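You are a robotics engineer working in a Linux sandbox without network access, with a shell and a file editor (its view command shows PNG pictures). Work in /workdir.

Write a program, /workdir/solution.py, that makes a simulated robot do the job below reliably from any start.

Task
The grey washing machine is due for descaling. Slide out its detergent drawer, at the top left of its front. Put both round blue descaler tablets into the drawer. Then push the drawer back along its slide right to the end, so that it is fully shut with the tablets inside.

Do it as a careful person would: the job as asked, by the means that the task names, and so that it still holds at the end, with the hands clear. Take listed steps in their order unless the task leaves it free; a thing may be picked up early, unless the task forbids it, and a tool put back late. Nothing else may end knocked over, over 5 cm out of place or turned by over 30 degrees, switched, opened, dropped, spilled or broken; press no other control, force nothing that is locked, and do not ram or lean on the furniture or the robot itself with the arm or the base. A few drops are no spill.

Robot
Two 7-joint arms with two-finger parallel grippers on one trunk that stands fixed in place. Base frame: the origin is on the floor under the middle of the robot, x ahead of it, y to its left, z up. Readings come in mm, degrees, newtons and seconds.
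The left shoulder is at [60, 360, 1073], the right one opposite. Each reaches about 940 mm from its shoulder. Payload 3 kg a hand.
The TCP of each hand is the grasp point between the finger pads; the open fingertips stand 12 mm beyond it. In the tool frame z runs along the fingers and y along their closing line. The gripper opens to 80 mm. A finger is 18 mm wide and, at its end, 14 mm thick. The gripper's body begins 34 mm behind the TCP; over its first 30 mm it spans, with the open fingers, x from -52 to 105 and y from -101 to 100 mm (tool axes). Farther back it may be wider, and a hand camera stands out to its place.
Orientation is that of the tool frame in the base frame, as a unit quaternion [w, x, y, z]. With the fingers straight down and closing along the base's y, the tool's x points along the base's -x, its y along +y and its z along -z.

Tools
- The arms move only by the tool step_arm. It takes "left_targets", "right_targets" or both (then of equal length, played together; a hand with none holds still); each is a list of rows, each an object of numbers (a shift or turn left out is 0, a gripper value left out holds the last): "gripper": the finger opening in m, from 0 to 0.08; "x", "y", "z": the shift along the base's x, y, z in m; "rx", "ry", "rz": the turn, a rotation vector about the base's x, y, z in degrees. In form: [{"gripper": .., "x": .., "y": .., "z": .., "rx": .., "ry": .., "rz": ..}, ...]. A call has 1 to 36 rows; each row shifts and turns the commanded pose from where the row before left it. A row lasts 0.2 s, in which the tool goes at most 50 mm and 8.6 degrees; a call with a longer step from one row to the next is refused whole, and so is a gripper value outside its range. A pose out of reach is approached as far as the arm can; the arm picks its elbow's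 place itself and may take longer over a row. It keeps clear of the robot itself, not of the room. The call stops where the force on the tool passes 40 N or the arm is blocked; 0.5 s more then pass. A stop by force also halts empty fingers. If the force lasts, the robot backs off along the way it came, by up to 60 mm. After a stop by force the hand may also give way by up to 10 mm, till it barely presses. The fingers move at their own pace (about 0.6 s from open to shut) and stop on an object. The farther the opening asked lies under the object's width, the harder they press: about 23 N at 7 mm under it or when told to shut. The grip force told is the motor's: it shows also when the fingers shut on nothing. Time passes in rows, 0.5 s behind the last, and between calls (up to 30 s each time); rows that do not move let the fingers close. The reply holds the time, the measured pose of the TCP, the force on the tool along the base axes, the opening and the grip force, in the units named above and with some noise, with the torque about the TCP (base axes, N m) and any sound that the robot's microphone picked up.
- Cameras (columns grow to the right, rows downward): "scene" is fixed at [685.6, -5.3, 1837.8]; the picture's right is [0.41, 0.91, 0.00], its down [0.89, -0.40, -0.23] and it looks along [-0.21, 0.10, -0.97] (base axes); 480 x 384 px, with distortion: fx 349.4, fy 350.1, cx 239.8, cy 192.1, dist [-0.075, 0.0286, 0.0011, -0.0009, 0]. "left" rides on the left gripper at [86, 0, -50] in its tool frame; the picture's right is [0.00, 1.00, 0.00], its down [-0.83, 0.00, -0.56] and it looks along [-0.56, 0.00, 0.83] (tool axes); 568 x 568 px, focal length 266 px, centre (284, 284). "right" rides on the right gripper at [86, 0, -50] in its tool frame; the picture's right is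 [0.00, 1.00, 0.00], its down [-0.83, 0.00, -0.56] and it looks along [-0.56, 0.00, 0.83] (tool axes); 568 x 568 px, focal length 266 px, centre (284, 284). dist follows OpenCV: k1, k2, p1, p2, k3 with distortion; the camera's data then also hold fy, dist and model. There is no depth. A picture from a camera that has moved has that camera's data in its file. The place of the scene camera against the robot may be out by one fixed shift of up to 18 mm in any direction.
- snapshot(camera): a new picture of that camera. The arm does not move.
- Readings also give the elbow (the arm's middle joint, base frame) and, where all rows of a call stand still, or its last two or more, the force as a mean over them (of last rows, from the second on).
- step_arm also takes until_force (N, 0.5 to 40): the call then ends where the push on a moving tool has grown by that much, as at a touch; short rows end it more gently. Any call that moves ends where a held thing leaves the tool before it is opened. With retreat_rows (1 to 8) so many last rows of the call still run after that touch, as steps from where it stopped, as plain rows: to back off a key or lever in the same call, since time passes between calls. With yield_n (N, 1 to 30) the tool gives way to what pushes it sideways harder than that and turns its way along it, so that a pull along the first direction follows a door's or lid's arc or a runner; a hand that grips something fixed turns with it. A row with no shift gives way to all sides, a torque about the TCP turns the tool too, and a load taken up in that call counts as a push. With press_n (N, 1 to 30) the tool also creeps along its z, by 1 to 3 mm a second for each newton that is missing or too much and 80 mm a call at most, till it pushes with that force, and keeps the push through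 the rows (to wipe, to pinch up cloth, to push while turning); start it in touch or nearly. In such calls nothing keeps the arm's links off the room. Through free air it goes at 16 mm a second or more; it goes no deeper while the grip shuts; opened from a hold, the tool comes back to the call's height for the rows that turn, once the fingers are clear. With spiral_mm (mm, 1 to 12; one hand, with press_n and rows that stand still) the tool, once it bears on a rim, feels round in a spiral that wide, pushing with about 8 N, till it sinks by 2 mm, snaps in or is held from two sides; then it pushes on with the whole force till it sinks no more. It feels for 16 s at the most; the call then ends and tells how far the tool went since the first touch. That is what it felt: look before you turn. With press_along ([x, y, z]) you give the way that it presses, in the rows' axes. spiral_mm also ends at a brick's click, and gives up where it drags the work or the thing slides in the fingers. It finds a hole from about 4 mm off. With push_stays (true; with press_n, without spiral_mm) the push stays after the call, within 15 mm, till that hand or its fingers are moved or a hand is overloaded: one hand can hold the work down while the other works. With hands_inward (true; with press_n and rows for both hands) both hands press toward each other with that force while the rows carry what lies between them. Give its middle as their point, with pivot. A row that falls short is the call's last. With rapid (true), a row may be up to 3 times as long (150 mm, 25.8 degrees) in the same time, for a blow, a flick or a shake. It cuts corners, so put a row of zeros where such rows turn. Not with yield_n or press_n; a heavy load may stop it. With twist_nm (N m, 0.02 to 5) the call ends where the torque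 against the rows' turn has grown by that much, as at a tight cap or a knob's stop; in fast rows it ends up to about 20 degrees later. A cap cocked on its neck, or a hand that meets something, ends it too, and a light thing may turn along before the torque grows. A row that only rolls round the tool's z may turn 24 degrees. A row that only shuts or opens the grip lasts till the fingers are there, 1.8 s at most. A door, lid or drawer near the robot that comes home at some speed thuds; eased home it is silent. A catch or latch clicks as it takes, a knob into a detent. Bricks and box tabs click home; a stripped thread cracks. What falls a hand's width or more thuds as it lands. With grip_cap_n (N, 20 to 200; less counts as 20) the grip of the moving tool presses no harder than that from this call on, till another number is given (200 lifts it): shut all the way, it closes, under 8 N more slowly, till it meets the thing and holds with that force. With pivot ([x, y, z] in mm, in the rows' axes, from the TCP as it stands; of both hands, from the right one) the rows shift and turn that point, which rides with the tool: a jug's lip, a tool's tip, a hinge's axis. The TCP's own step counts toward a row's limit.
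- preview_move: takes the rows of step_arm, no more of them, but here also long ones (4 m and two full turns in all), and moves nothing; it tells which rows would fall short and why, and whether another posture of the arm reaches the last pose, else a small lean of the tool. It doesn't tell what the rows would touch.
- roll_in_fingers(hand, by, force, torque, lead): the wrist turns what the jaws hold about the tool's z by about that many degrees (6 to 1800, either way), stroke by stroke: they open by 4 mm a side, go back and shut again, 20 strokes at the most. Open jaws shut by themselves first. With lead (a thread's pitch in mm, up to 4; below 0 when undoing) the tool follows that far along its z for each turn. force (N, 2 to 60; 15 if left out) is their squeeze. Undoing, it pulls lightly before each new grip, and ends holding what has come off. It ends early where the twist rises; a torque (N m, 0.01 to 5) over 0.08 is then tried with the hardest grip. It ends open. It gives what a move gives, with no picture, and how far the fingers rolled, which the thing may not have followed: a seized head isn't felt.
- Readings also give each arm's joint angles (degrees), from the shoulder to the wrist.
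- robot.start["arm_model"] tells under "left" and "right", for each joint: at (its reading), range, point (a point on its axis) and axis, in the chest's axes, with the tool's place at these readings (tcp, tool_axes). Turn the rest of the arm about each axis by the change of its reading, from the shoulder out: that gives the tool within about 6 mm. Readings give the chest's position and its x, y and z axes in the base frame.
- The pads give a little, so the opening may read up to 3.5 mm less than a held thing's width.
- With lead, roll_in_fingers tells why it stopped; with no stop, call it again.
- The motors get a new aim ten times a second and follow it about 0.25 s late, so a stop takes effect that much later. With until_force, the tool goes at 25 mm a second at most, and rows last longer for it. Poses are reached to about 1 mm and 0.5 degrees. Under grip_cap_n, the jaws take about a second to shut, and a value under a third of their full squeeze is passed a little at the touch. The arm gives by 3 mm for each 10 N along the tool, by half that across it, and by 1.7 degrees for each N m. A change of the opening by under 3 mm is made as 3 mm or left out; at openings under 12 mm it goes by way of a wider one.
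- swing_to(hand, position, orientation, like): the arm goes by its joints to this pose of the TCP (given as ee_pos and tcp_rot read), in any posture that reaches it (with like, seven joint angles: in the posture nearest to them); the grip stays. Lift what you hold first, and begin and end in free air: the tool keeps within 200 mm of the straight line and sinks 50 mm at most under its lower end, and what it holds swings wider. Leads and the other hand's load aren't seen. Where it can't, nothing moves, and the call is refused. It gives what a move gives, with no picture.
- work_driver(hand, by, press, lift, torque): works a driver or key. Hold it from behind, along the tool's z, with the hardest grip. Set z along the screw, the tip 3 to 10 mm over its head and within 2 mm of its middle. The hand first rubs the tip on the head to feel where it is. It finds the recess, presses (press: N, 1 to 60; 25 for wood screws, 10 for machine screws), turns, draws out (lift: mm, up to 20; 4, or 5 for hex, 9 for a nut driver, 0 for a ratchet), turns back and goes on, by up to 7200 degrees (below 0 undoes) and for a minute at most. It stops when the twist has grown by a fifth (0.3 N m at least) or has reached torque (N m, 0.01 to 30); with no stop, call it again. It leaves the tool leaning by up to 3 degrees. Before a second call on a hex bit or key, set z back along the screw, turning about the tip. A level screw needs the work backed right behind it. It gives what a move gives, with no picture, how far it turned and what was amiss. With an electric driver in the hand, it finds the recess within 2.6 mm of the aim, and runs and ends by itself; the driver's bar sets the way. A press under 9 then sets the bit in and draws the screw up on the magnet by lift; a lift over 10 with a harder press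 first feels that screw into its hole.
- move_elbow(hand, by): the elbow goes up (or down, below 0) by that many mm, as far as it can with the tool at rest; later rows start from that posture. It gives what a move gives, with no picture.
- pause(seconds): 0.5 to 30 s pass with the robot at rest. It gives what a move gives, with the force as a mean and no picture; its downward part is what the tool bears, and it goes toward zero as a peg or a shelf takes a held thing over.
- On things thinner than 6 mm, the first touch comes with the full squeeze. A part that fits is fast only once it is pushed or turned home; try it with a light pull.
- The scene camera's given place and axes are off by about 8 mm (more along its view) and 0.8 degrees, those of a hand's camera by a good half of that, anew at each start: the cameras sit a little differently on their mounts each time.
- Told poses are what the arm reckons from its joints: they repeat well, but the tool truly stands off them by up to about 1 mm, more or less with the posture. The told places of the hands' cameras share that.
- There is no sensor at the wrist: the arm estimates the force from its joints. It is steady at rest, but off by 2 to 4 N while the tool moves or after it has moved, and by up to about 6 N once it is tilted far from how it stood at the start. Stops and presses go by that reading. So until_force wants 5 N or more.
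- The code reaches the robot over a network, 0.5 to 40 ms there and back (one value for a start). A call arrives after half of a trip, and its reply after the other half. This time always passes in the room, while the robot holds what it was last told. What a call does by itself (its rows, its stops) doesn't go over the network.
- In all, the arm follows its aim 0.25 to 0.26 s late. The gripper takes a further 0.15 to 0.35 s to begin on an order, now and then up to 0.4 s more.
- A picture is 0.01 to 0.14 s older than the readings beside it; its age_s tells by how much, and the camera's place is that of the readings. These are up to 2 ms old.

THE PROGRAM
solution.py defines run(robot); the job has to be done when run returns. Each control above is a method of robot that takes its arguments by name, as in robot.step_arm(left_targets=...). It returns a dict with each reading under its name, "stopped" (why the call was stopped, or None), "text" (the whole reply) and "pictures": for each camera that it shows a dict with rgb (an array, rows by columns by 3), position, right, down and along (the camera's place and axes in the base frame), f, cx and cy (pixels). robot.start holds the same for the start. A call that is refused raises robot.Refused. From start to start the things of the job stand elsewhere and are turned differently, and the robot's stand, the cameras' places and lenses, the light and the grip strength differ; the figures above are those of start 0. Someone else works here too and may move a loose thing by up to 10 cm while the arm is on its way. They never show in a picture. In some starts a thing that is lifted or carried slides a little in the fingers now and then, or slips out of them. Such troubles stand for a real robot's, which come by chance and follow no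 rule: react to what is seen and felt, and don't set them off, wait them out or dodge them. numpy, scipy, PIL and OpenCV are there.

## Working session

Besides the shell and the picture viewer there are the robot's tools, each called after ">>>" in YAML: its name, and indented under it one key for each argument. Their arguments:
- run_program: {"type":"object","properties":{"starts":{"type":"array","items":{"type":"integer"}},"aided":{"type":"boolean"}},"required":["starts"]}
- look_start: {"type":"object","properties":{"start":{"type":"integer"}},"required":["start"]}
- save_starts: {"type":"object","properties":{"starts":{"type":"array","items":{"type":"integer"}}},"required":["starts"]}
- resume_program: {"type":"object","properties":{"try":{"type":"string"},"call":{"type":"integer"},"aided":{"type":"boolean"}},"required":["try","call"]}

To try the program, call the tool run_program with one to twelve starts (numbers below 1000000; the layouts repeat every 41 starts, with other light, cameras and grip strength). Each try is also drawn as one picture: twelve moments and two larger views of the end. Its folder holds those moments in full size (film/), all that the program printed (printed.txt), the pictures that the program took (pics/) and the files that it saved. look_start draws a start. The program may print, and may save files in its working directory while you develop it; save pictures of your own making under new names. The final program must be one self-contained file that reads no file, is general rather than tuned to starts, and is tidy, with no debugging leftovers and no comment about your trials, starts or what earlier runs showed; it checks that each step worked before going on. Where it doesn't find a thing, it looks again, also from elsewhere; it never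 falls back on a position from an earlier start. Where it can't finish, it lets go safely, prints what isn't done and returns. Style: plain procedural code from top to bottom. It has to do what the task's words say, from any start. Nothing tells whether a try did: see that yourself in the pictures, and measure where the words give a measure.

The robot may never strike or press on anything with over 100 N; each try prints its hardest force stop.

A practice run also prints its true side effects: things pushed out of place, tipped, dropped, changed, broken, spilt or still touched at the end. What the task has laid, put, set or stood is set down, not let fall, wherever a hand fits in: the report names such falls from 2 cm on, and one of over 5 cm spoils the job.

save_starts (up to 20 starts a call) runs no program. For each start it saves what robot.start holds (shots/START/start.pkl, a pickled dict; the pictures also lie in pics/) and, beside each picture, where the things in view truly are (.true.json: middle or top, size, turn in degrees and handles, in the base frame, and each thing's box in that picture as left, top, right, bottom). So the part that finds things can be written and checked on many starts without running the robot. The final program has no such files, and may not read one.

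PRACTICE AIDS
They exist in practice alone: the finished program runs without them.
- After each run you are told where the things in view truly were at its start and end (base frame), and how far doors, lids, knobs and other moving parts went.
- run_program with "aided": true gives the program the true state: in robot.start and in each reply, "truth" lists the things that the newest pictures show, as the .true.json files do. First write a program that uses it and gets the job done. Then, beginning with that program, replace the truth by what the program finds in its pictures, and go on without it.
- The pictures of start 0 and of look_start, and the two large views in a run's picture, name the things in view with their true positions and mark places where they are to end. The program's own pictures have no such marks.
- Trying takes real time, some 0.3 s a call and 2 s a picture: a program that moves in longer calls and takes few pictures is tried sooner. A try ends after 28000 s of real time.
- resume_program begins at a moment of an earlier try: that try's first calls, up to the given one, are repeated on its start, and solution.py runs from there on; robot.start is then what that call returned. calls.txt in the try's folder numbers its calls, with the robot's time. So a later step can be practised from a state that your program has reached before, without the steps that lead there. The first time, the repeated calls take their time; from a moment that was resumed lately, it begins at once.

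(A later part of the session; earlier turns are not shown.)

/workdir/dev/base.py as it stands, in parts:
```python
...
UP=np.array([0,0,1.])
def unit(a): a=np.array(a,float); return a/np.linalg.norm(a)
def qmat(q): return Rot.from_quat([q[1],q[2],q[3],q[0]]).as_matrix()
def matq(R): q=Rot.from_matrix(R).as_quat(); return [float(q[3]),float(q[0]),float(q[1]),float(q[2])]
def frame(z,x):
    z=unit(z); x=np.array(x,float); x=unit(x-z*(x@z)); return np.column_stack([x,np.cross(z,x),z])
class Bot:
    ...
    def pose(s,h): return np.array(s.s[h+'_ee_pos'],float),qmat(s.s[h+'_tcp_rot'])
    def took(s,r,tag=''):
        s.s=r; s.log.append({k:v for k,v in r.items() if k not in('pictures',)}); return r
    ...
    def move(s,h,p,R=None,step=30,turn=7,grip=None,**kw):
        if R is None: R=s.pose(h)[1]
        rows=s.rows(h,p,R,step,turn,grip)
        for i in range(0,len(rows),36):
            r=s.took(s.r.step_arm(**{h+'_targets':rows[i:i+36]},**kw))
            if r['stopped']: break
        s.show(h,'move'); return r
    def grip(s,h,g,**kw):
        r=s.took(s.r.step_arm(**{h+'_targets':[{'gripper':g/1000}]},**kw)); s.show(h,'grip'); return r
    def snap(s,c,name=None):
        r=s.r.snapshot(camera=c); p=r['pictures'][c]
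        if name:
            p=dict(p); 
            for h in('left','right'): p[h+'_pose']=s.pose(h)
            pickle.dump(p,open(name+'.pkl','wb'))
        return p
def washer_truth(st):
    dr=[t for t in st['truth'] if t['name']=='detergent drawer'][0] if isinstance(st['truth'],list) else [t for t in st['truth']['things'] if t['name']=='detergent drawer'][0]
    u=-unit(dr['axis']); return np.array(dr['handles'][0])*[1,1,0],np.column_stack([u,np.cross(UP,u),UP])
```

View /workdir/v/a.png

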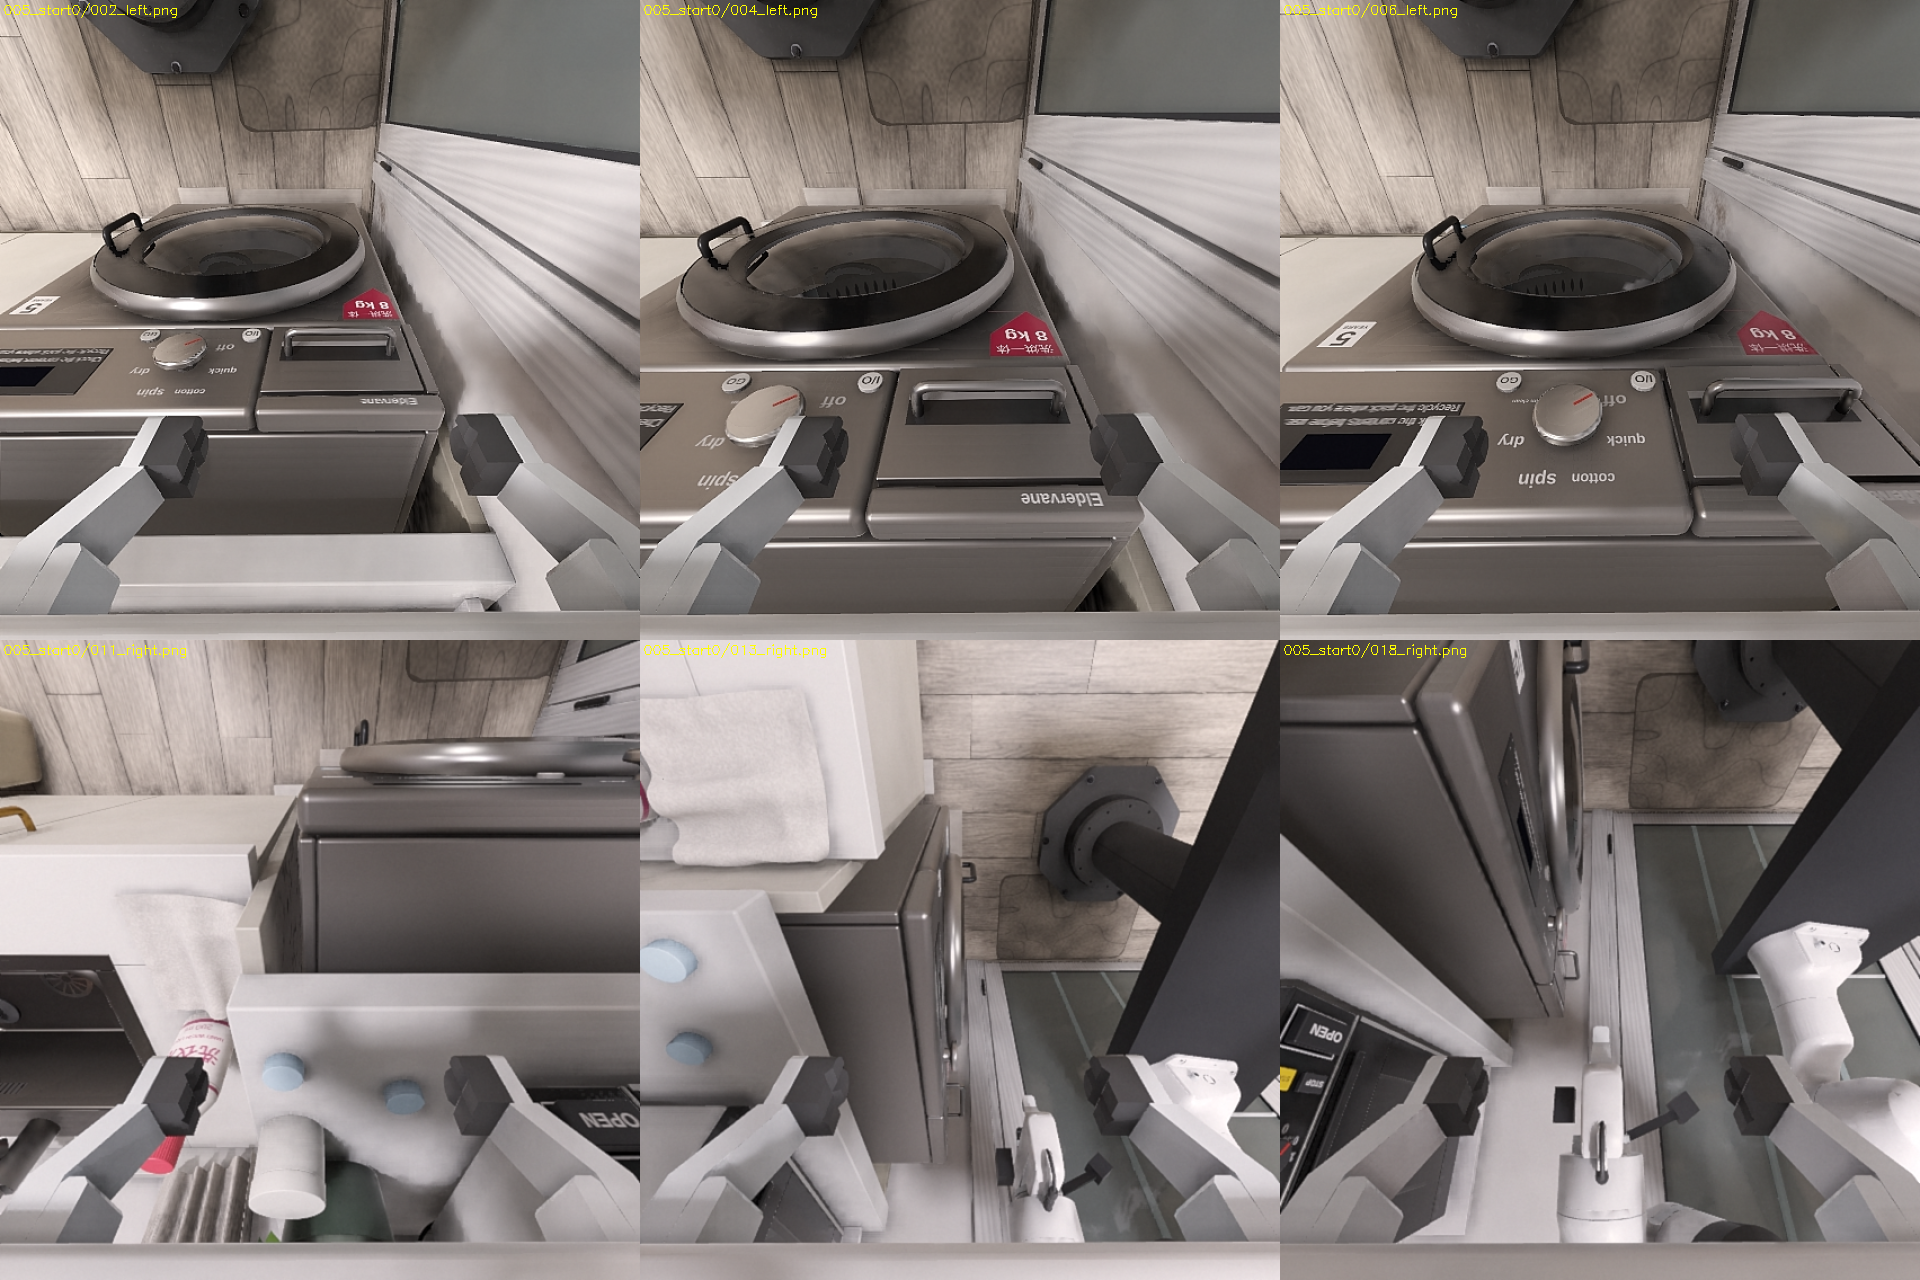

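```bash
cd /workdir; cat > dev/kin.py <<'E'
def rodrigues(a,t):
    K=np.array([[0,-a[2],a[1]],[a[2],0,-a[0]],[-a[1],a[0],0]])
    return np.eye(3)+np.sin(t)*K+(1-np.cos(t))*K@K
class Arm:
    def __init__(s,st,h):
        m=st['arm_model'][h]; C=np.array(st['chest axes']).T; c=np.array(st['chest position'])
        s.at=np.array(m['at']); s.rng=np.array(m['range'])
        s.P=np.array(m['point'])@C.T+c; s.A=np.array([unit(a) for a in m['axis']])@C.T
        s.t=C@m['tcp']+c; s.T=C@np.array(m['tool_axes']).T
    def fk(s,q):
        R=np.eye(3); t=np.zeros(3); P=[];A=[]
        for i in range(7):
            P.append(R@s.P[i]+t); A.append(R@s.A[i])
            Ri=rodrigues(s.A[i],np.radians(q[i]-s.at[i]))
            t=t+R@(s.P[i]-Ri@s.P[i]); R=R@Ri
        return R@s.t+t,R@s.T,np.array(P),np.array(A)
    def ik(s,p,R,q,it=80):
        q=np.array(q,float)
        for _ in range(it):
            p1,R1,P,A=s.fk(q)
            e=np.r_[(p-p1)/200,Rot.from_matrix(R@R1.T).as_rotvec()]
            if np.abs(e).max()<1e-3: return q
            J=np.vstack([np.cross(A,p1-P).T/200,A.T])
            dq=np.degrees(J.T@np.linalg.solve(J@J.T+2e-3*np.eye(6),e))
            q=np.clip(q+dq*min(1,20/np.abs(dq).max()),s.rng[:,0]+2,s.rng[:,1]-2)
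        return None
E
cat > dev/t1.py <<'E'
exec(open('dev/base.py').read()); exec(open('dev/kin.py').read())
st=pickle.load(open('shots/0/start.pkl','rb'))
log=pickle.load(open('runs/005_start0/log.pkl','rb'))
for h in('left','right'):
    a=Arm(st,h)
    for r in log:
        p,R,P,A=a.fk(r[h+'_joint angles']); print(h,p-r[h+'_ee_pos'],np.degrees(Rot.from_matrix(R@qmat(r[h+'_tcp_rot']).T).magnitude()).round(2),P[3]-r[h+'_elbow'])
    p,R,P,A=a.fk([0,0,0,0,0,180,0]); print(p,R,P,A,sep='\n')
a=Arm(st,'left')
for tilt in (20,35,50):
  for sx in (1,-1):
    for u in (0,-164):
        t=np.radians(tilt); R=frame([np.cos(t),0,-np.sin(t)],[0,-sx,0])
        print(tilt,sx,u,a.ik(np.array([512+u,380,778.]),R,st['left_joint angles']))
E
python3 dev/t1.py
```

```text
left [ 0.  -0.2 -0.4] 0.17 [ 0.6 -0.2  0.3]
left [-0.1 -0.4 -0.3] 0.06 [-0.4 -0.3 -0.3]
left [-0.4  0.7 -0.3] 0.16 [ 0.4  0.6 -0.5]
left [ 0.2 -0.2  0.4] 0.07 [-0.3 -0.3 -0.3]
left [ 0.1 -0.2  0.4] 0.07 [-0.3 -0.3 -0.3]
left [ 0.1 -0.1  0.4] 0.07 [-0.3 -0.3 -0.3]
left [-0.1 -0.3  0.2] 0.07 [-0.1 -0.4  0.2]
left [ 0.1 -0.6  0.1] 0.1 [ 0.3 -0.3  0.5]
left [ 0.4 -0.3  0.6] 0.14 [-0.2 -0.   0.5]
[ 147.9  360.  1566.1]
[[-1.  0. -0.]
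 [ 0.  1. -0.]
 [ 0. -0. -1.]]
[[  60.   360.  1073.1]
 [  60.   360.  1073.1]
 [  59.9  359.9 1389.1]
 [ 142.4  360.  1389.1]
 [  59.9  360.  1773.1]
 [  59.9  360.  1773.1]
 [ 147.9  360.  1666.1]]
[[ 0.  0. -1.]
 [ 0.  1.  0.]
 [ 0. -0. -1.]
 [ 0.  1. -0.]
 [ 0. -0. -1.]
 [ 0.  1. -0.]
 [ 0.  0.  1.]]
right [ 0.5 -0.5 -0.3] 0.13 [ 0.2 -0.3  0.1]
right [ 0.5 -0.5 -0.4] 0.13 [ 0.2 -0.3  0.1]
right [ 0.3 -0.7 -0.2] 0.13 [ 0.2 -0.3  0.1]
right [-0.1 -0.   0.3] 0.1 [-0.9 -0.2  0. ]
right [ 0.1 -1.1 -0.6] 0.12 [-0.   0.2 -0.1]
right [-0.1 -0.1  0. ] 0.09 [-0.1  0.   0.1]
right [-0.4 -0.2 -0.3] 0.03 [-0.2  0.2  0.1]
right [ 0.  -0.4 -0.5] 0.14 [-0.2  0.2  0.1]
right [ 0.3 -0.7  0.8] 0.15 [-0.7 -0.3  0.3]
[ 147.8 -360.1 1566.1]
[[-1.  0. -0.]
 [ 0.  1.  0.]
 [ 0.  0. -1.]]
[[  59.8 -360.  1073.1]
 [  59.8 -360.  1073.1]
 [  59.9 -360.  1389.1]
 [ 142.3 -360.  1389.1]
 [  59.9 -360.  1773.2]
 [  59.9 -360.  1773.2]
 [ 147.8 -360.1 1666.1]]
[[ 0.  0.  1.]
 [ 0.  1.  0.]
 [ 0.  0.  1.]
 [ 0.  1.  0.]
 [ 0. -0.  1.]
 [ 0.  1.  0.]
 [-0.  0. -1.]]
20 1 0 None
20 1 -164 None
20 -1 0 None
20 -1 -164 None
35 1 0 None
35 1 -164 None
35 -1 0 None
35 -1 -164 None
50 1 0 None
50 1 -164 None
50 -1 0 None
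50 -1 -164 None
```

```bash
cd /workdir; cat > dev/kin.py <<'E'
def arm_of(st,h):
    m=st['arm_model'][h]; C=np.array(st['chest axes']).T; c=np.array(st['chest position'])
    return dict(at=np.array(m['at']),rng=np.array(m['range']),P=np.array(m['point'])@C.T+c,A=np.array([unit(a) for a in m['axis']])@C.T,t=C@m['tcp']+c,T=C@np.array(m['tool_axes']).T)
def fk(a,q):
    q=np.atleast_2d(q); n=len(q); R=np.tile(np.eye(3),(n,1,1)); t=np.zeros((n,3)); P=np.zeros((n,7,3)); A=np.zeros((n,7,3))
    ang=np.radians(q-a['at'])
    for i in range(7):
        P[:,i]=R@a['P'][i]+t; A[:,i]=R@a['A'][i]
        K=np.cross(np.eye(3),a['A'][i])
        R=R@(np.eye(3)+np.sin(ang[:,i,None,None])*K+(1-np.cos(ang[:,i,None,None]))*(K@K))
        t=P[:,i]-R@a['P'][i]
    return R@a['t']+t,R@a['T'],P,A
def ik(a,p,R,q,it=60,margin=3):
    q=np.array(np.atleast_2d(q),float)
    for _ in range(it):
        p1,R1,P,A=fk(a,q)
        e=np.hstack([(p-p1)/200,Rot.from_matrix(R@R1.transpose(0,2,1)).as_rotvec()])
        J=np.concatenate([np.cross(A,p1[:,None]-P)/200,A],2)
        dq=np.degrees(J@np.linalg.solve(J.transpose(0,2,1)@J+2e-3*np.eye(6),e[...,None]))[...,0]
        q=np.clip(q+dq*np.minimum(1,25/(np.abs(dq).max(1,keepdims=True)+1e-9)),a['rng'][:,0]+margin,a['rng'][:,1]-margin)
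    return q,np.abs(e).max(1)<3e-3
E
cat > dev/t1.py <<'E'
exec(open('dev/base.py').read()); exec(open('dev/kin.py').read())
import json,time
def truthW(s):
    for c in ['left','right','scene']:
        for t in json.load(open(f'shots/{s}/pics/000_{c}.true.json'))['things']:
            if t['name']=='detergent drawer': dr=t
    u=-unit(dr['axis']); return np.array(dr['handles'][0])*[1,1,0],np.column_stack([u,np.cross(UP,u),UP])
st=pickle.load(open('shots/5/start.pkl','rb')); O,A=truthW(5)
a=arm_of(st,'left')
t0=time.time()
for tilt in (20,35,50):
  for sx in (1,-1):
    for u in (0,-164):
        t=np.radians(tilt); R=A@frame([np.cos(t),0,-np.sin(t)],[0,-sx,0])
        q,ok=ik(a,O+A@[u,0,778.],R,st['left_joint angles']); print(tilt,sx,u,q,ok)
print(time.time()-t0)
E
python3 dev/t1.py
```

```text
20 1 0 [[ 14.5  48.6   8.6 101.9 147.4  40.8 -79.5]] [ True]
20 1 -164 [[ 19.6  34.4  -6.5 133.6 145.2  61.8 -79.4]] [ True]
20 -1 0 [[ -41.9   96.    73.6   90.8 -161.    10.1  -25.5]] [False]
20 -1 -164 [[  39.6   34.4  -23.8  144.3 -161.    71.2  105.2]] [False]
35 1 0 [[-25.1  84.   65.6 105.5  26.1 -30.   -9.1]] [False]
35 1 -164 [[ 17.9  31.4  -1.2 129.  141.2  38.8 -74.5]] [ True]
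35 -1 0 [[  4.7  60.4  14.3 103.3 -34.1 -30.  -91.1]] [False]
35 -1 -164 [[ -34.1   61.4   41.3  137.7  -19.6  -30.  -137.4]] [False]
50 1 0 [[ -2.   56.8  37.  103.1  42.2 -13.3  11.3]] [ True]
50 1 -164 [[  9.9  32.7  11.5 121.7 132.1  15.  -66.8]] [ True]
50 -1 0 [[  3.9  55.2  13.9  99.6 -57.2 -13.3 -66.7]] [ True]
50 -1 -164 [[ -2.4  41.9  10.5 134.3 -35.9 -30.  -94.9]] [False]
0.2662315368652344
```

```bash
cd /workdir; cat > dev/e2.py <<'E'
def run(robot):
    b=Bot(robot)
    O,A=washer_truth(robot.start); W=lambda *p:O+A@np.array(p,float)
    a=arm_of(robot.start,'left')
    D=frame([0,0,-1],[-1,0,0])
    b.move('left',W(-200,-100,1050),A@D); b.snap('left','a1')
    t=np.radians(25); z=np.array([np.cos(t),0,-np.sin(t)]); R=A@frame(z,[0,-1,0])
    p=W(-150,-60,900)
    q,ok=ik(a,p,R,[19.6,34.4,-6.5,133.6,145.2,61.8,-79.4]); print(q,ok)
    r=b.took(robot.swing_to(hand='left',position=p.tolist(),orientation=matq(R),like=q[0].tolist())); print(r['text']); b.snap('left','a2')
    b.move('left',W(0,0,778)-A@z*80,R); b.snap('left','a3')
    b.move('left',W(0,0,778)-A@z*30,R,grip=40); b.snap('left','a4')
    b.move('left',W(0,0,778),R,until_force=8); b.snap('left','a5')
    b.grip('left',0); b.snap('left','a6')
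    for u in (-5,-10,-20,-40,-80,-120,-150,-160):
        b.move('left',W(u,0,778),R,step=8)
        print([t['now'] for t in b.s['truth'] if t['name']=='detergent drawer'])
    b.snap('left','a7')
    b.move('left',W(-175,0,778),R,until_force=10)
    b.grip('left',40)
    b.move('left',b.pose('left')[0]-A@z*50,R); b.snap('left','a8')
    b.move('left',W(-220,-100,900),R); b.snap('left','a9')
    b.move('right',W(-50,-400,1050),A@frame([0,0,-1],[-1,0,0]))
    b.move('right',W(-50,-250,1000),A@frame([0,0,-1],[0,-1,0])); b.snap('right','b1')
    b.move('right',W(-50,-120,960),A@frame([0,0,-1],[0,-1,0])); b.snap('right','b2')
    b.move('right',W(-70,-30,900),A@frame([0,0,-1],[0,-1,0])); b.snap('right','b3')
    b.snap('left','b4')
    b.snap('scene','b8')
    pickle.dump(b.log,open('log.pkl','wb'))
E
cat dev/base.py dev/kin.py dev/e2.py > solution.py
```

```text
(no output)
```

>>> run_program:
  starts: [5]
  aided: true

```text
start 5: the program ran to its end; ended at 35 s after 36 calls; force stops 0; side effects: none; picture: runs/006_start5/film.png
truly, at the start (base frame, mm): detergent drawer middle [766.0, -17.0, 763.0], slid to 0.0 (shut 0.0, open 164.0); descaler tablet middle [605.0, -415.0, 966.0], turned 27.0 degrees; descaler tablet middle [547.0, -445.0, 966.0], turned -78.0 degrees; microwave time dial middle [653.0, -310.0, 1108.0], turned to 0.0 degrees (shut 0.0, open 300.0); microwave start button middle [646.0, -329.0, 1048.0], slid to -0.0 (shut 0.0, open 3.0); microwave stop button middle [671.0, -304.0, 1048.0], slid to -0.0 (shut 0.0, open 3.0); microwave door release button middle [656.0, -313.0, 1005.0], slid to -0.0 (shut 0.0, open 10.0); bag clip middle [730.0, -299.0, 1225.0], turned -133.0 degrees; bag clip jaw middle [730.0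, -300.0, 1232.0], turned to -0.0 degrees (shut 0.0, open 120.0); air freshener pot middle [569.0, -541.0, 990.0], turned -135.0 degrees; pothos plant middle [657.0, -602.0, 1116.0], turned -135.0 degrees; dish rag middle [417.0, -520.0, 843.0], its own corners [[417.0, -474.0, 837.0], [310.0, -520.0, 838.0], [418.0, -620.0, 837.0], [509.0, -534.0, 838.0]], 75% lying open; microwave door middle [822.0, -169.0, 1098.0], turned to 0.0 degrees (shut 0.0, open 88.0); laundry soap bottle middle [476.0, -606.0, 916.0], turned -125.0 degrees; white storage tub middle [850.0, -330.0, 1289.0], turned -137.0 degrees; tub lid middle [956.0, -133.0, 1226.0], turned -132.0 degrees
truly, at the end (base frame, mm): detergent drawer middle [650.0, 99.0, 763.0], slid to 164.0 (shut 0.0, open 164.0); descaler tablet middle [605.0, -415.0, 966.0], turned 27.0 degrees; inside of the detergent drawer top [692.0, 58.0, 731.0], turned -135.0 degrees; descaler tablet middle [547.0, -445.0, 966.0], turned -78.0 degrees; washing machine programme dial middle [588.0, -90.0, 792.0], turned to 0.0 degrees (shut 0.0, open 250.0); washing machine power button middle [647.0, -53.0, 742.0], slid to -0.0 (shut 0.0, open 3.0); washing machine start button middle [555.0, -144.0, 742.0], slid to -0.0 (shut 0.0, open 3.0); microwave door middle [822.0, -169.0, 1098.0], turned to 0.0 degrees (shut 0.0, open 88.0); microwave door release button middle [656.0, -313.0, 1005.0], slid to -0.0 (shut 0.0, open 10.0); washroom door middle [455.0, 544.0, 998.0], turned to 0.0 degrees (shut 0.0, open 88.0); microwave start button middle [646.0, -329.0, 1048.0], slid to -0.0 (shut 0.0, open 3.0); microwave time dial middle [653.0, -310.0, 1108.0], turned to 0.0 degrees (shut 0.0, open 300.0)
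truly, parts that move: detergent drawer slides from 0 (shut) to 164 (open) mm: 0 at the start, 0 to 164 on the way, 164 at the end; microwave time dial turns from 0 (shut) to 300 (open) degrees: 0 at the start, 0 to 0 on the way, 0 at the end; microwave start button slides from 0 (shut) to 3 (open) mm: -0 at the start, -0 to -0 on the way, -0 at the end; microwave stop button slides from 0 (shut) to 3 (open) mm: -0 at the start, -0 to -0 on the way, -0 at the end; microwave door release button slides from 0 (shut) to 10 (open) mm: -0 at the start, -0 to -0 on the way, -0 at the end; bag clip jaw turns from 0 (shut) to 120 (open) degrees: -0 at the start, -0 to -0 on the way, -0 at the end; microwave door turns from 0 (shut) to 88 (open) degrees: 0 at the start, 0 to 0 on the way, 0 at the end; washing machine programme dial turns from 0 (shut) to 250 (open) degrees: 0 at the start, 0 to 0 on the way, 0 at the end
47.6, -3.4, 101.2, 146.9, 37.7, -69.6] stop None
grip left t 12.6 p [700.6, 47.8, 777.8] F [-4.0, 0.2, 1.1] gap 9.8 40.0 q [26.7, 47.6, -3.3, 101.2, 146.9, 37.7, -69.4] stop None
move left t 13.4 p [700.5, 48.0, 777.8] F [6.6, -7.6, -0.7] gap 9.8 39.5 q [26.7, 47.5, -3.3, 101.4, 147.0, 37.9, -69.4] stop None
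[0.2]
move left t 14.3 p [690.4, 58.2, 777.9] F [-5.0, -2.5, -0.4] gap 9.8 40.0 q [26.2, 45.9, -3.5, 104.5, 147.0, 39.4, -70.3] stop None
[14.6]
move left t 15.1 p [687.2, 61.1, 777.8] F [-5.0, -2.9, -0.6] gap 9.8 40.6 q [26.1, 45.5, -3.5, 105.5, 147.0, 39.9, -70.5] stop None
[19.0]
move left t 16.2 p [671.7, 76.8, 777.9] F [-6.3, -3.0, -1.3] gap 9.8 40.4 q [25.3, 43.2, -3.8, 110.2, 146.8, 42.3, -71.7] stop None
[41.0]
move left t 17.8 p [644.1, 104.3, 777.8] F [-6.2, -4.4, -0.6] gap 9.8 39.7 q [23.9, 39.5, -4.4, 117.8, 146.3, 46.3, -73.6] stop None
[79.8]
move left t 19.3 p [615.7, 132.7, 778.0] F [-7.3, -4.5, -0.8] gap 9.8 40.0 q [22.4, 36.2, -5.2, 125.3, 146.0, 50.8, -75.8] stop None
[120.0]
move left t 20.6 p [595.1, 153.4, 777.9] F [-7.3, -4.6, 0.6] gap 9.5 40.1 q [21.2, 34.1, -5.9, 130.3, 145.2, 53.6, -77.1] stop None
[149.0]
move left t 21.6 p [587.9, 160.8, 778.1] F [-8.2, -6.0, -1.8] gap 9.5 39.3 q [21.0, 33.2, -6.3, 131.8, 144.5, 53.7, -77.3] stop None
[159.6]
move left t 22.7 p [584.6, 164.0, 778.2] F [-3.4, -0.9, -0.5] gap 9.5 39.0 q [20.7, 32.9, -6.4, 132.6, 144.4, 54.2, -77.4] stop stopped in row 1 (left hand): the force on the tool changed by as much as was asked; the commanded pose now lies on the row's line, as far along as the tool got
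grip left t 23.8 p [584.6, 164.0, 778.1] F [-4.3, 0.4, -1.5] gap 39.5 0.1 q [20.7, 32.9, -6.4, 132.6, 144.4, 54.2, -77.4] stop None
move left t 24.9 p [552.5, 196.3, 799.4] F [-3.9, 0.8, -0.5] gap 39.5 0.1 q [18.8, 26.3, -8.0, 140.9, 140.9, 56.4, -78.0] stop None
move left t 26.4 p [474.3, 132.7, 899.2] F [-4.0, 0.6, -1.4] gap 39.5 0.0 q [26.0, 2.4, -1.6, 154.4, 152.6, 43.9, -78.7] stop None
move right t 28.6 p [382.1, -199.4, 1050.2] F [0.5, -0.4, 1.5] gap 80.1 0.1 q [2.2, -35.2, 23.2, 153.0, 15.0, 60.7, 59.1] stop None
move right t 31.7 p [489.1, -93.0, 999.1] F [-1.6, -0.3, 1.1] gap 80.1 0.1 q [11.8, -1.9, 20.1, 132.0, 0.7, 50.3, -13.6] stop None
move right t 33.3 p [580.7, -1.3, 960.8] F [-0.8, 1.2, 0.2] gap 80.1 0.0 q [16.5, 22.2, 19.7, 106.7, -9.4, 52.5, -4.5] stop None
move right t 34.7 p [630.3, 76.6, 900.2] F [-0.4, 0.2, 1.3] gap 80.1 0.1 q [24.0, 42.0, 17.3, 84.2, -14.0, 55.9, -0.1] stop None
```

```bash
cd /workdir; head -c 1800 runs/006_start5/printed.txt; P=runs/006_start5/pics; ls $P | grep png | tr '\n' ' '; python3 - <<'E'
import pickle,cv2,numpy as np
ims=[pickle.load(open(f'runs/006_start5/{n}.pkl','rb'))['rgb'][...,::-1] for n in ['a2','a3','a6','a9','b1','b2','b3','b4']]
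cv2.imwrite('v/a.png',cv2.resize(np.vstack([np.hstack(ims[:4]),np.hstack(ims[4:])]),None,fx=.88,fy=.88,interpolation=cv2.INTER_AREA))
log=pickle.load(open('runs/006_start5/log.pkl','rb'))
print([t for t in log[-1]['truth'] if 'drawer' in t['name']])
E
```

```text
move left t 2.1 p [488.9, 119.4, 1049.7] F [-1.0, 0.3, 0.8] gap 80.1 0.1 q [23.2, -8.2, 6.0, 131.2, 1.1, 56.9, -16.6] stop None
[[ 26.5  12.2  -3.2 139.8 148.2  40.1 -73.5]] [ True]
time_s: 6.4
left_ee_pos: [552.1, 111.8, 900.0]
left_tcp_rot: [0.204, -0.322, 0.78, -0.496]
left_contact_force: [-3.7, -0.5, -0.4]
left_torque: [0.04, -0.45, -0.3]
left_finger_gap: 80.1
left_grip_force: 0.1
left_joint angles: [22.8, 12.2, 0.4, 139.8, 147.9, 39.7, -74.1]
left_elbow: [196.2, 303.1, 1364.1]
right_ee_pos: [468.2, -336.0, 1160.2]
right_tcp_rot: [0.001, 0.0, 1.0, 0.0]
right_contact_force: [-0.3, 0.0, -0.6]
right_torque: [0.11, -0.1, -0.09]
right_finger_gap: 80.1
right_grip_force: 0.1
right_joint angles: [1.5, -27.3, 1.6, 133.0, 0.7, 74.2, 2.7]
right_elbow: [-12.1, -360.1, 1392.0]
chest position: [-0.1, -0.1, 1073.1]
chest axes: [[1.0, 0.0, 0.0001], [0.0, 1.0, 0.0], [-0.0001, 0.0, 1.0]]
move left t 8.0 p [650.3, 99.2, 812.6] F [-3.9, -0.1, -0.3] gap 80.1 0.1 q [24.3, 35.4, -4.2, 118.4, 145.5, 43.0, -71.5] stop None
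move left t 9.5 p [681.6, 66.8, 790.3] F [-4.0, -0.1, -0.9] gap 40.0 0.0 q [25.8, 43.0, -3.6, 108.2, 147.0, 40.6, -70.8] stop None
move left t 11.2 p [700.5, 48.1, 777.2] F [-4.3, 0.3, -0.6] gap 40.0 0.1 q [26.8, 47.6, -3.4, 101.2, 146.9, 37.7, -69.6] stop None
grip left t 12.6 p [700.6, 47.8, 777.8] F [-4.0, 0.2, 1.1] gap 9.8 40.0 q [26.7, 47.6, -3.3, 101.2, 146.9, 37.7, -69.4] stop None
move left t 13.4 p [700.5, 48.0, 777.8] F [6.6, -7.6, -0.7] gap 9.8 39.5 q [26.7, 47.5, -3.3, 101.4, 147.0, 37.9, -69.4] stop None
[0.2]
move left t 14.3 p [690.4, 58.2, 777.9] F [-5.0, -2.5, -0.4] gap 9.8 40.0 q [26.2, 45.9, -3.5, 104.5, 147.0, 39.4, -70.3] stop None
[14.6]
move left t 15.1 p [687.2, 61.1, 777.8] F [-5.0, -2.9, -0.6] gap 9.8 40.6 q [26.1, 45.5, -3.5, 105.5, 147.0, 39.9,000_left.png 000_right.png 000_scene.png 002_left.png 005_left.png 007_left.png 009_left.png 011_left.png 014_left.png 024_left.png 029_left.png 031_left.png 035_right.png 037_right.png 039_right.png 040_left.png 041_scene.png [{'name': 'detergent drawer', 'centre': [650.0, 99.0, 763.0], 'handles': [[585.0, 164.0, 778.0]], 'moves': 'slides', 'axis': [-0.71, 0.71, 0.0], 'now': 164.0, 'shut_open': [0.0, 164.0]}, {'name': 'inside of the detergent drawer', 'top': [692.0, 58.0, 731.0], 'size': [134.0, 188.0], 'yaw': -135.0}]
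```

View /workdir/v/a.png

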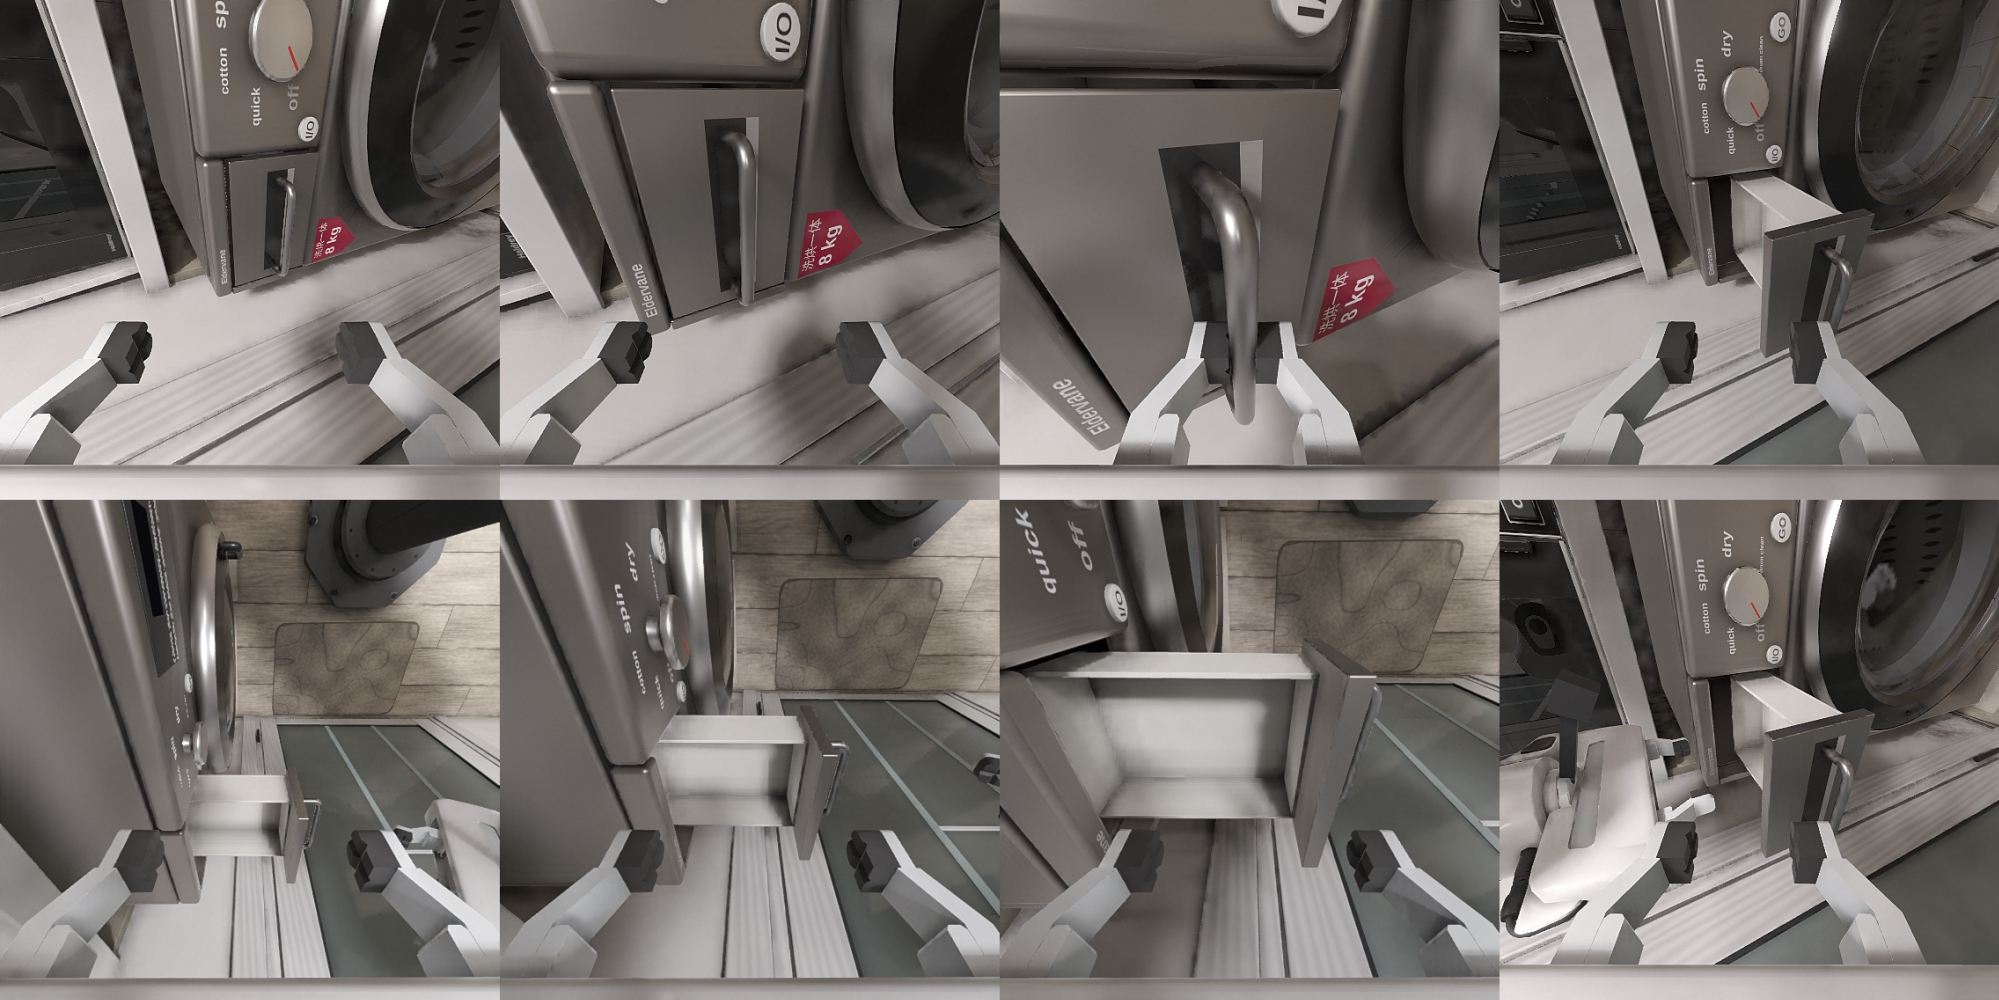

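```bash
cd /workdir; cat > dev/tools.py <<'E'
exec(open('/workdir/dev/base.py').read()); exec(open('/workdir/dev/kin.py').read())
import json,time,glob,os
def truthT(s):
    th=[]
    for c in ['left','right','scene']:
        for t in json.load(open(f'/workdir/shots/{s%41}/pics/000_{c}.true.json'))['things']:
            if t.get('centre') not in [a.get('centre') for a in th]: th.append(t)
    return th
def truthW(s):
    dr=[t for t in truthT(s) if t['name']=='detergent drawer'][0]
    u=-unit(dr['axis']); return np.array(dr['handles'][0])*[1,1,0],np.column_stack([u,np.cross(UP,u),UP])
def ld(f): return pickle.load(open(f,'rb'))
def ldpic(f):
    p=json.load(open(f[:-4]+'.json')); p={k:(np.array(v) if isinstance(v,list) else v) for k,v in p.items()}; p['rgb']=cv2.imread(f)[...,::-1].copy(); return p
def toW(p,O,A):
    p=dict(p); p['position']=A.T@(p['position']-O)
    for k in('right','down','along'): p[k]=A.T@p[k]
    return p
def proj(p,X):
    d=np.asarray(X,float)-p['position']; z=d@p['along']; x=d@p['right']/z; y=d@p['down']/z
    if 'dist' in p:
        k1,k2,p1,p2,k3=p['dist']; r=x*x+y*y; g=1+k1*r+k2*r*r
        x,y=x*g+2*p1*x*y+p2*(r+2*x*x),y*g+p1*(r+2*y*y)+2*p2*x*y
    return np.stack([p['cx']+p['f']*x,p['cy']+p.get('fy',p['f'])*y],-1),z
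def ray(p,px): return unit(p['along']+p['right']*(px[0]-p['cx'])/p['f']+p['down']*(px[1]-p['cy'])/p['f'])
def onplane(p,px,ax,val):
    d=ray(p,px); return p['position']+d*(val-p['position'][ax])/d[ax]
def tri(obs):
    M=np.zeros((3,3)); b=np.zeros(3)
    for p,px in obs:
        d=ray(p,px); N=np.eye(3)-np.outer(d,d); M+=N; b+=N@p['position']
    X=np.linalg.solve(M,b); return X,[np.linalg.norm(proj(p,X)[0]-px).round(1) for p,px in obs]
def boxedges(b):
    u,v,z=b[0:2],b[2:4],b[4:6]; E=[]
    for j in v:
        for k in z: E.append(((u[0],j,k),(u[1],j,k)))
    for i in u:
        for k in z: E.append(((i,v[0],k),(i,v[1],k)))
        for j in v: E.append(((i,j,z[0]),(i,j,z[1])))
    return E
def draw(p,edges,s=2,col=(0,255,0),im=None):
    if im is None: im=cv2.resize(p['rgb'][...,::-1],None,fx=s,fy=s,interpolation=cv2.INTER_CUBIC)
    for a,b in edges:
        px,z=proj(p,np.linspace(a,b,60)); px=(px+0.0)*s
        for i in range(59):
            if z[i]>15 and z[i+1]>15 and np.abs(px[i]).max()<5000 and i%3<2: cv2.line(im,tuple((px[i]*16).astype(int)),tuple((px[i+1]*16).astype(int)),col,1,cv2.LINE_AA,4)
    return im
def ortho(p,ax,val,r1,r2,s=2,grid=20):
    o=[i for i in range(3) if i!=ax]
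    a=np.arange(r1[0],r1[1],1/s); b=np.arange(r2[0],r2[1],1/s)
    X=np.zeros((len(b),len(a),3)); X[...,ax]=val; X[...,o[0]]=a[None]; X[...,o[1]]=b[:,None]
    px,z=proj(p,X); px=(px-0.5).astype(np.float32); px[z<1]=-10
    return cv2.remap(p['rgb'][...,::-1],px[...,0],px[...,1],cv2.INTER_LINEAR)
def gridon(im,r1,r2,s=2,g=20):
    im=im.copy()
    for a in range(int(np.ceil(r1[0]/g)*g),int(r1[1]),g):
        x=int((a-r1[0])*s); cv2.putText(im,str(a),(x+1,10),0,0.33,(0,255,255),1)
        for b in range(int(np.ceil(r2[0]/g)*g),int(r2[1]),g):
            cv2.drawMarker(im,(x,int((b-r2[0])*s)),(0,255,0),cv2.MARKER_CROSS,4)
    for b in range(int(np.ceil(r2[0]/g)*g),int(r2[1]),g): cv2.putText(im,str(b),(0,int((b-r2[0])*s)-2),0,0.33,(0,255,255),1)
    return im
E
cat > dev/t2.py <<'E'
exec(open('dev/tools.py').read())
O,A=truthW(5); P={n:toW(ld(f'runs/006_start5/{n}.pkl'),O,A) for n in ['a1','a2','a3','a6','a9','b1','b2','b3','b4']}
m=lambda X,Y,ox,oy:((X-ox)/.88,(Y-oy)/.88)
print('near wall top/front',tri([(P['b3'],m(1312,678,1000,500)),(P['b2'],m(803,741,500,500)),(P['b1'],m(288,803,0,500))]))
print('far wall top/front',tri([(P['b3'],m(1296,818,1000,500)),(P['b2'],m(799,826,500,500)),(P['b1'],m(286,856,0,500))]))
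print('front top near outer',tri([(P['b3'],m(1375,675,1000,500)),(P['b2'],m(833,755,500,500)),(P['a9'],m(1773,237,1500,0))]))
print('front top near inner',tri([(P['b3'],m(1350,675,1000,500)),(P['b2'],m(820,755,500,500)),(P['a9'],m(1765,232,1500,0))]))
print('front top far outer',tri([(P['b3'],m(1318,866,1000,500)),(P['b2'],m(810,859,500,500)),(P['a9'],m(1767,353,1500,0))]))
print('front bot near outer',tri([(P['b3'],m(1320,641,1000,500)),(P['b2'],m(812,707,500,500)),(P['a9'],m(1873,213,1500,0))]))
print('floor far/front',tri([(P['b3'],m(1284,778,1000,500)),(P['b2'],m(789,797,500,500))]))
O,A=truthW(0); Q={n:toW(ld(f'runs/005_start0/{n}.pkl'),O,A) for n in ['a1','a2','a3','a4','a5','a6','a7']}
r1,r2=(-340,120),(640,880)
ims=[gridon(ortho(p,0,34,r1,r2),r1,r2) for p in (Q['a1'],Q['a2'],Q['a3'],P['a1'],P['a2'],P['a3'])]
cv2.imwrite('v/a.png',np.vstack([np.hstack(ims[i:i+2]) for i in (0,2,4)]))
E
python3 dev/t2.py
```

```text
near wall top/front (array([-109.2,  -69.7,  798.5]), [np.float64(3.1), np.float64(2.5), np.float64(0.8)])
far wall top/front (array([-116.4,   61.4,  805.2]), [np.float64(2.8), np.float64(1.9), np.float64(0.1)])
front top near outer (array([-127.3,  -84.7,  837.7]), [np.float64(8.1), np.float64(3.3), np.float64(7.0)])
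front top near inner (array([-115.5,  -84.3,  838.2]), [np.float64(7.1), np.float64(2.8), np.float64(5.4)])
front top far outer (array([-128.1,   77.7,  839.2]), [np.float64(4.6), np.float64(3.6), np.float64(6.6)])
front bot near outer (array([-130.2,  -83.2,  728.7]), [np.float64(5.6), np.float64(2.2), np.float64(7.8)])
floor far/front (array([-106.5,   41.9,  770.2]), [np.float64(1.4), np.float64(1.0)])
```

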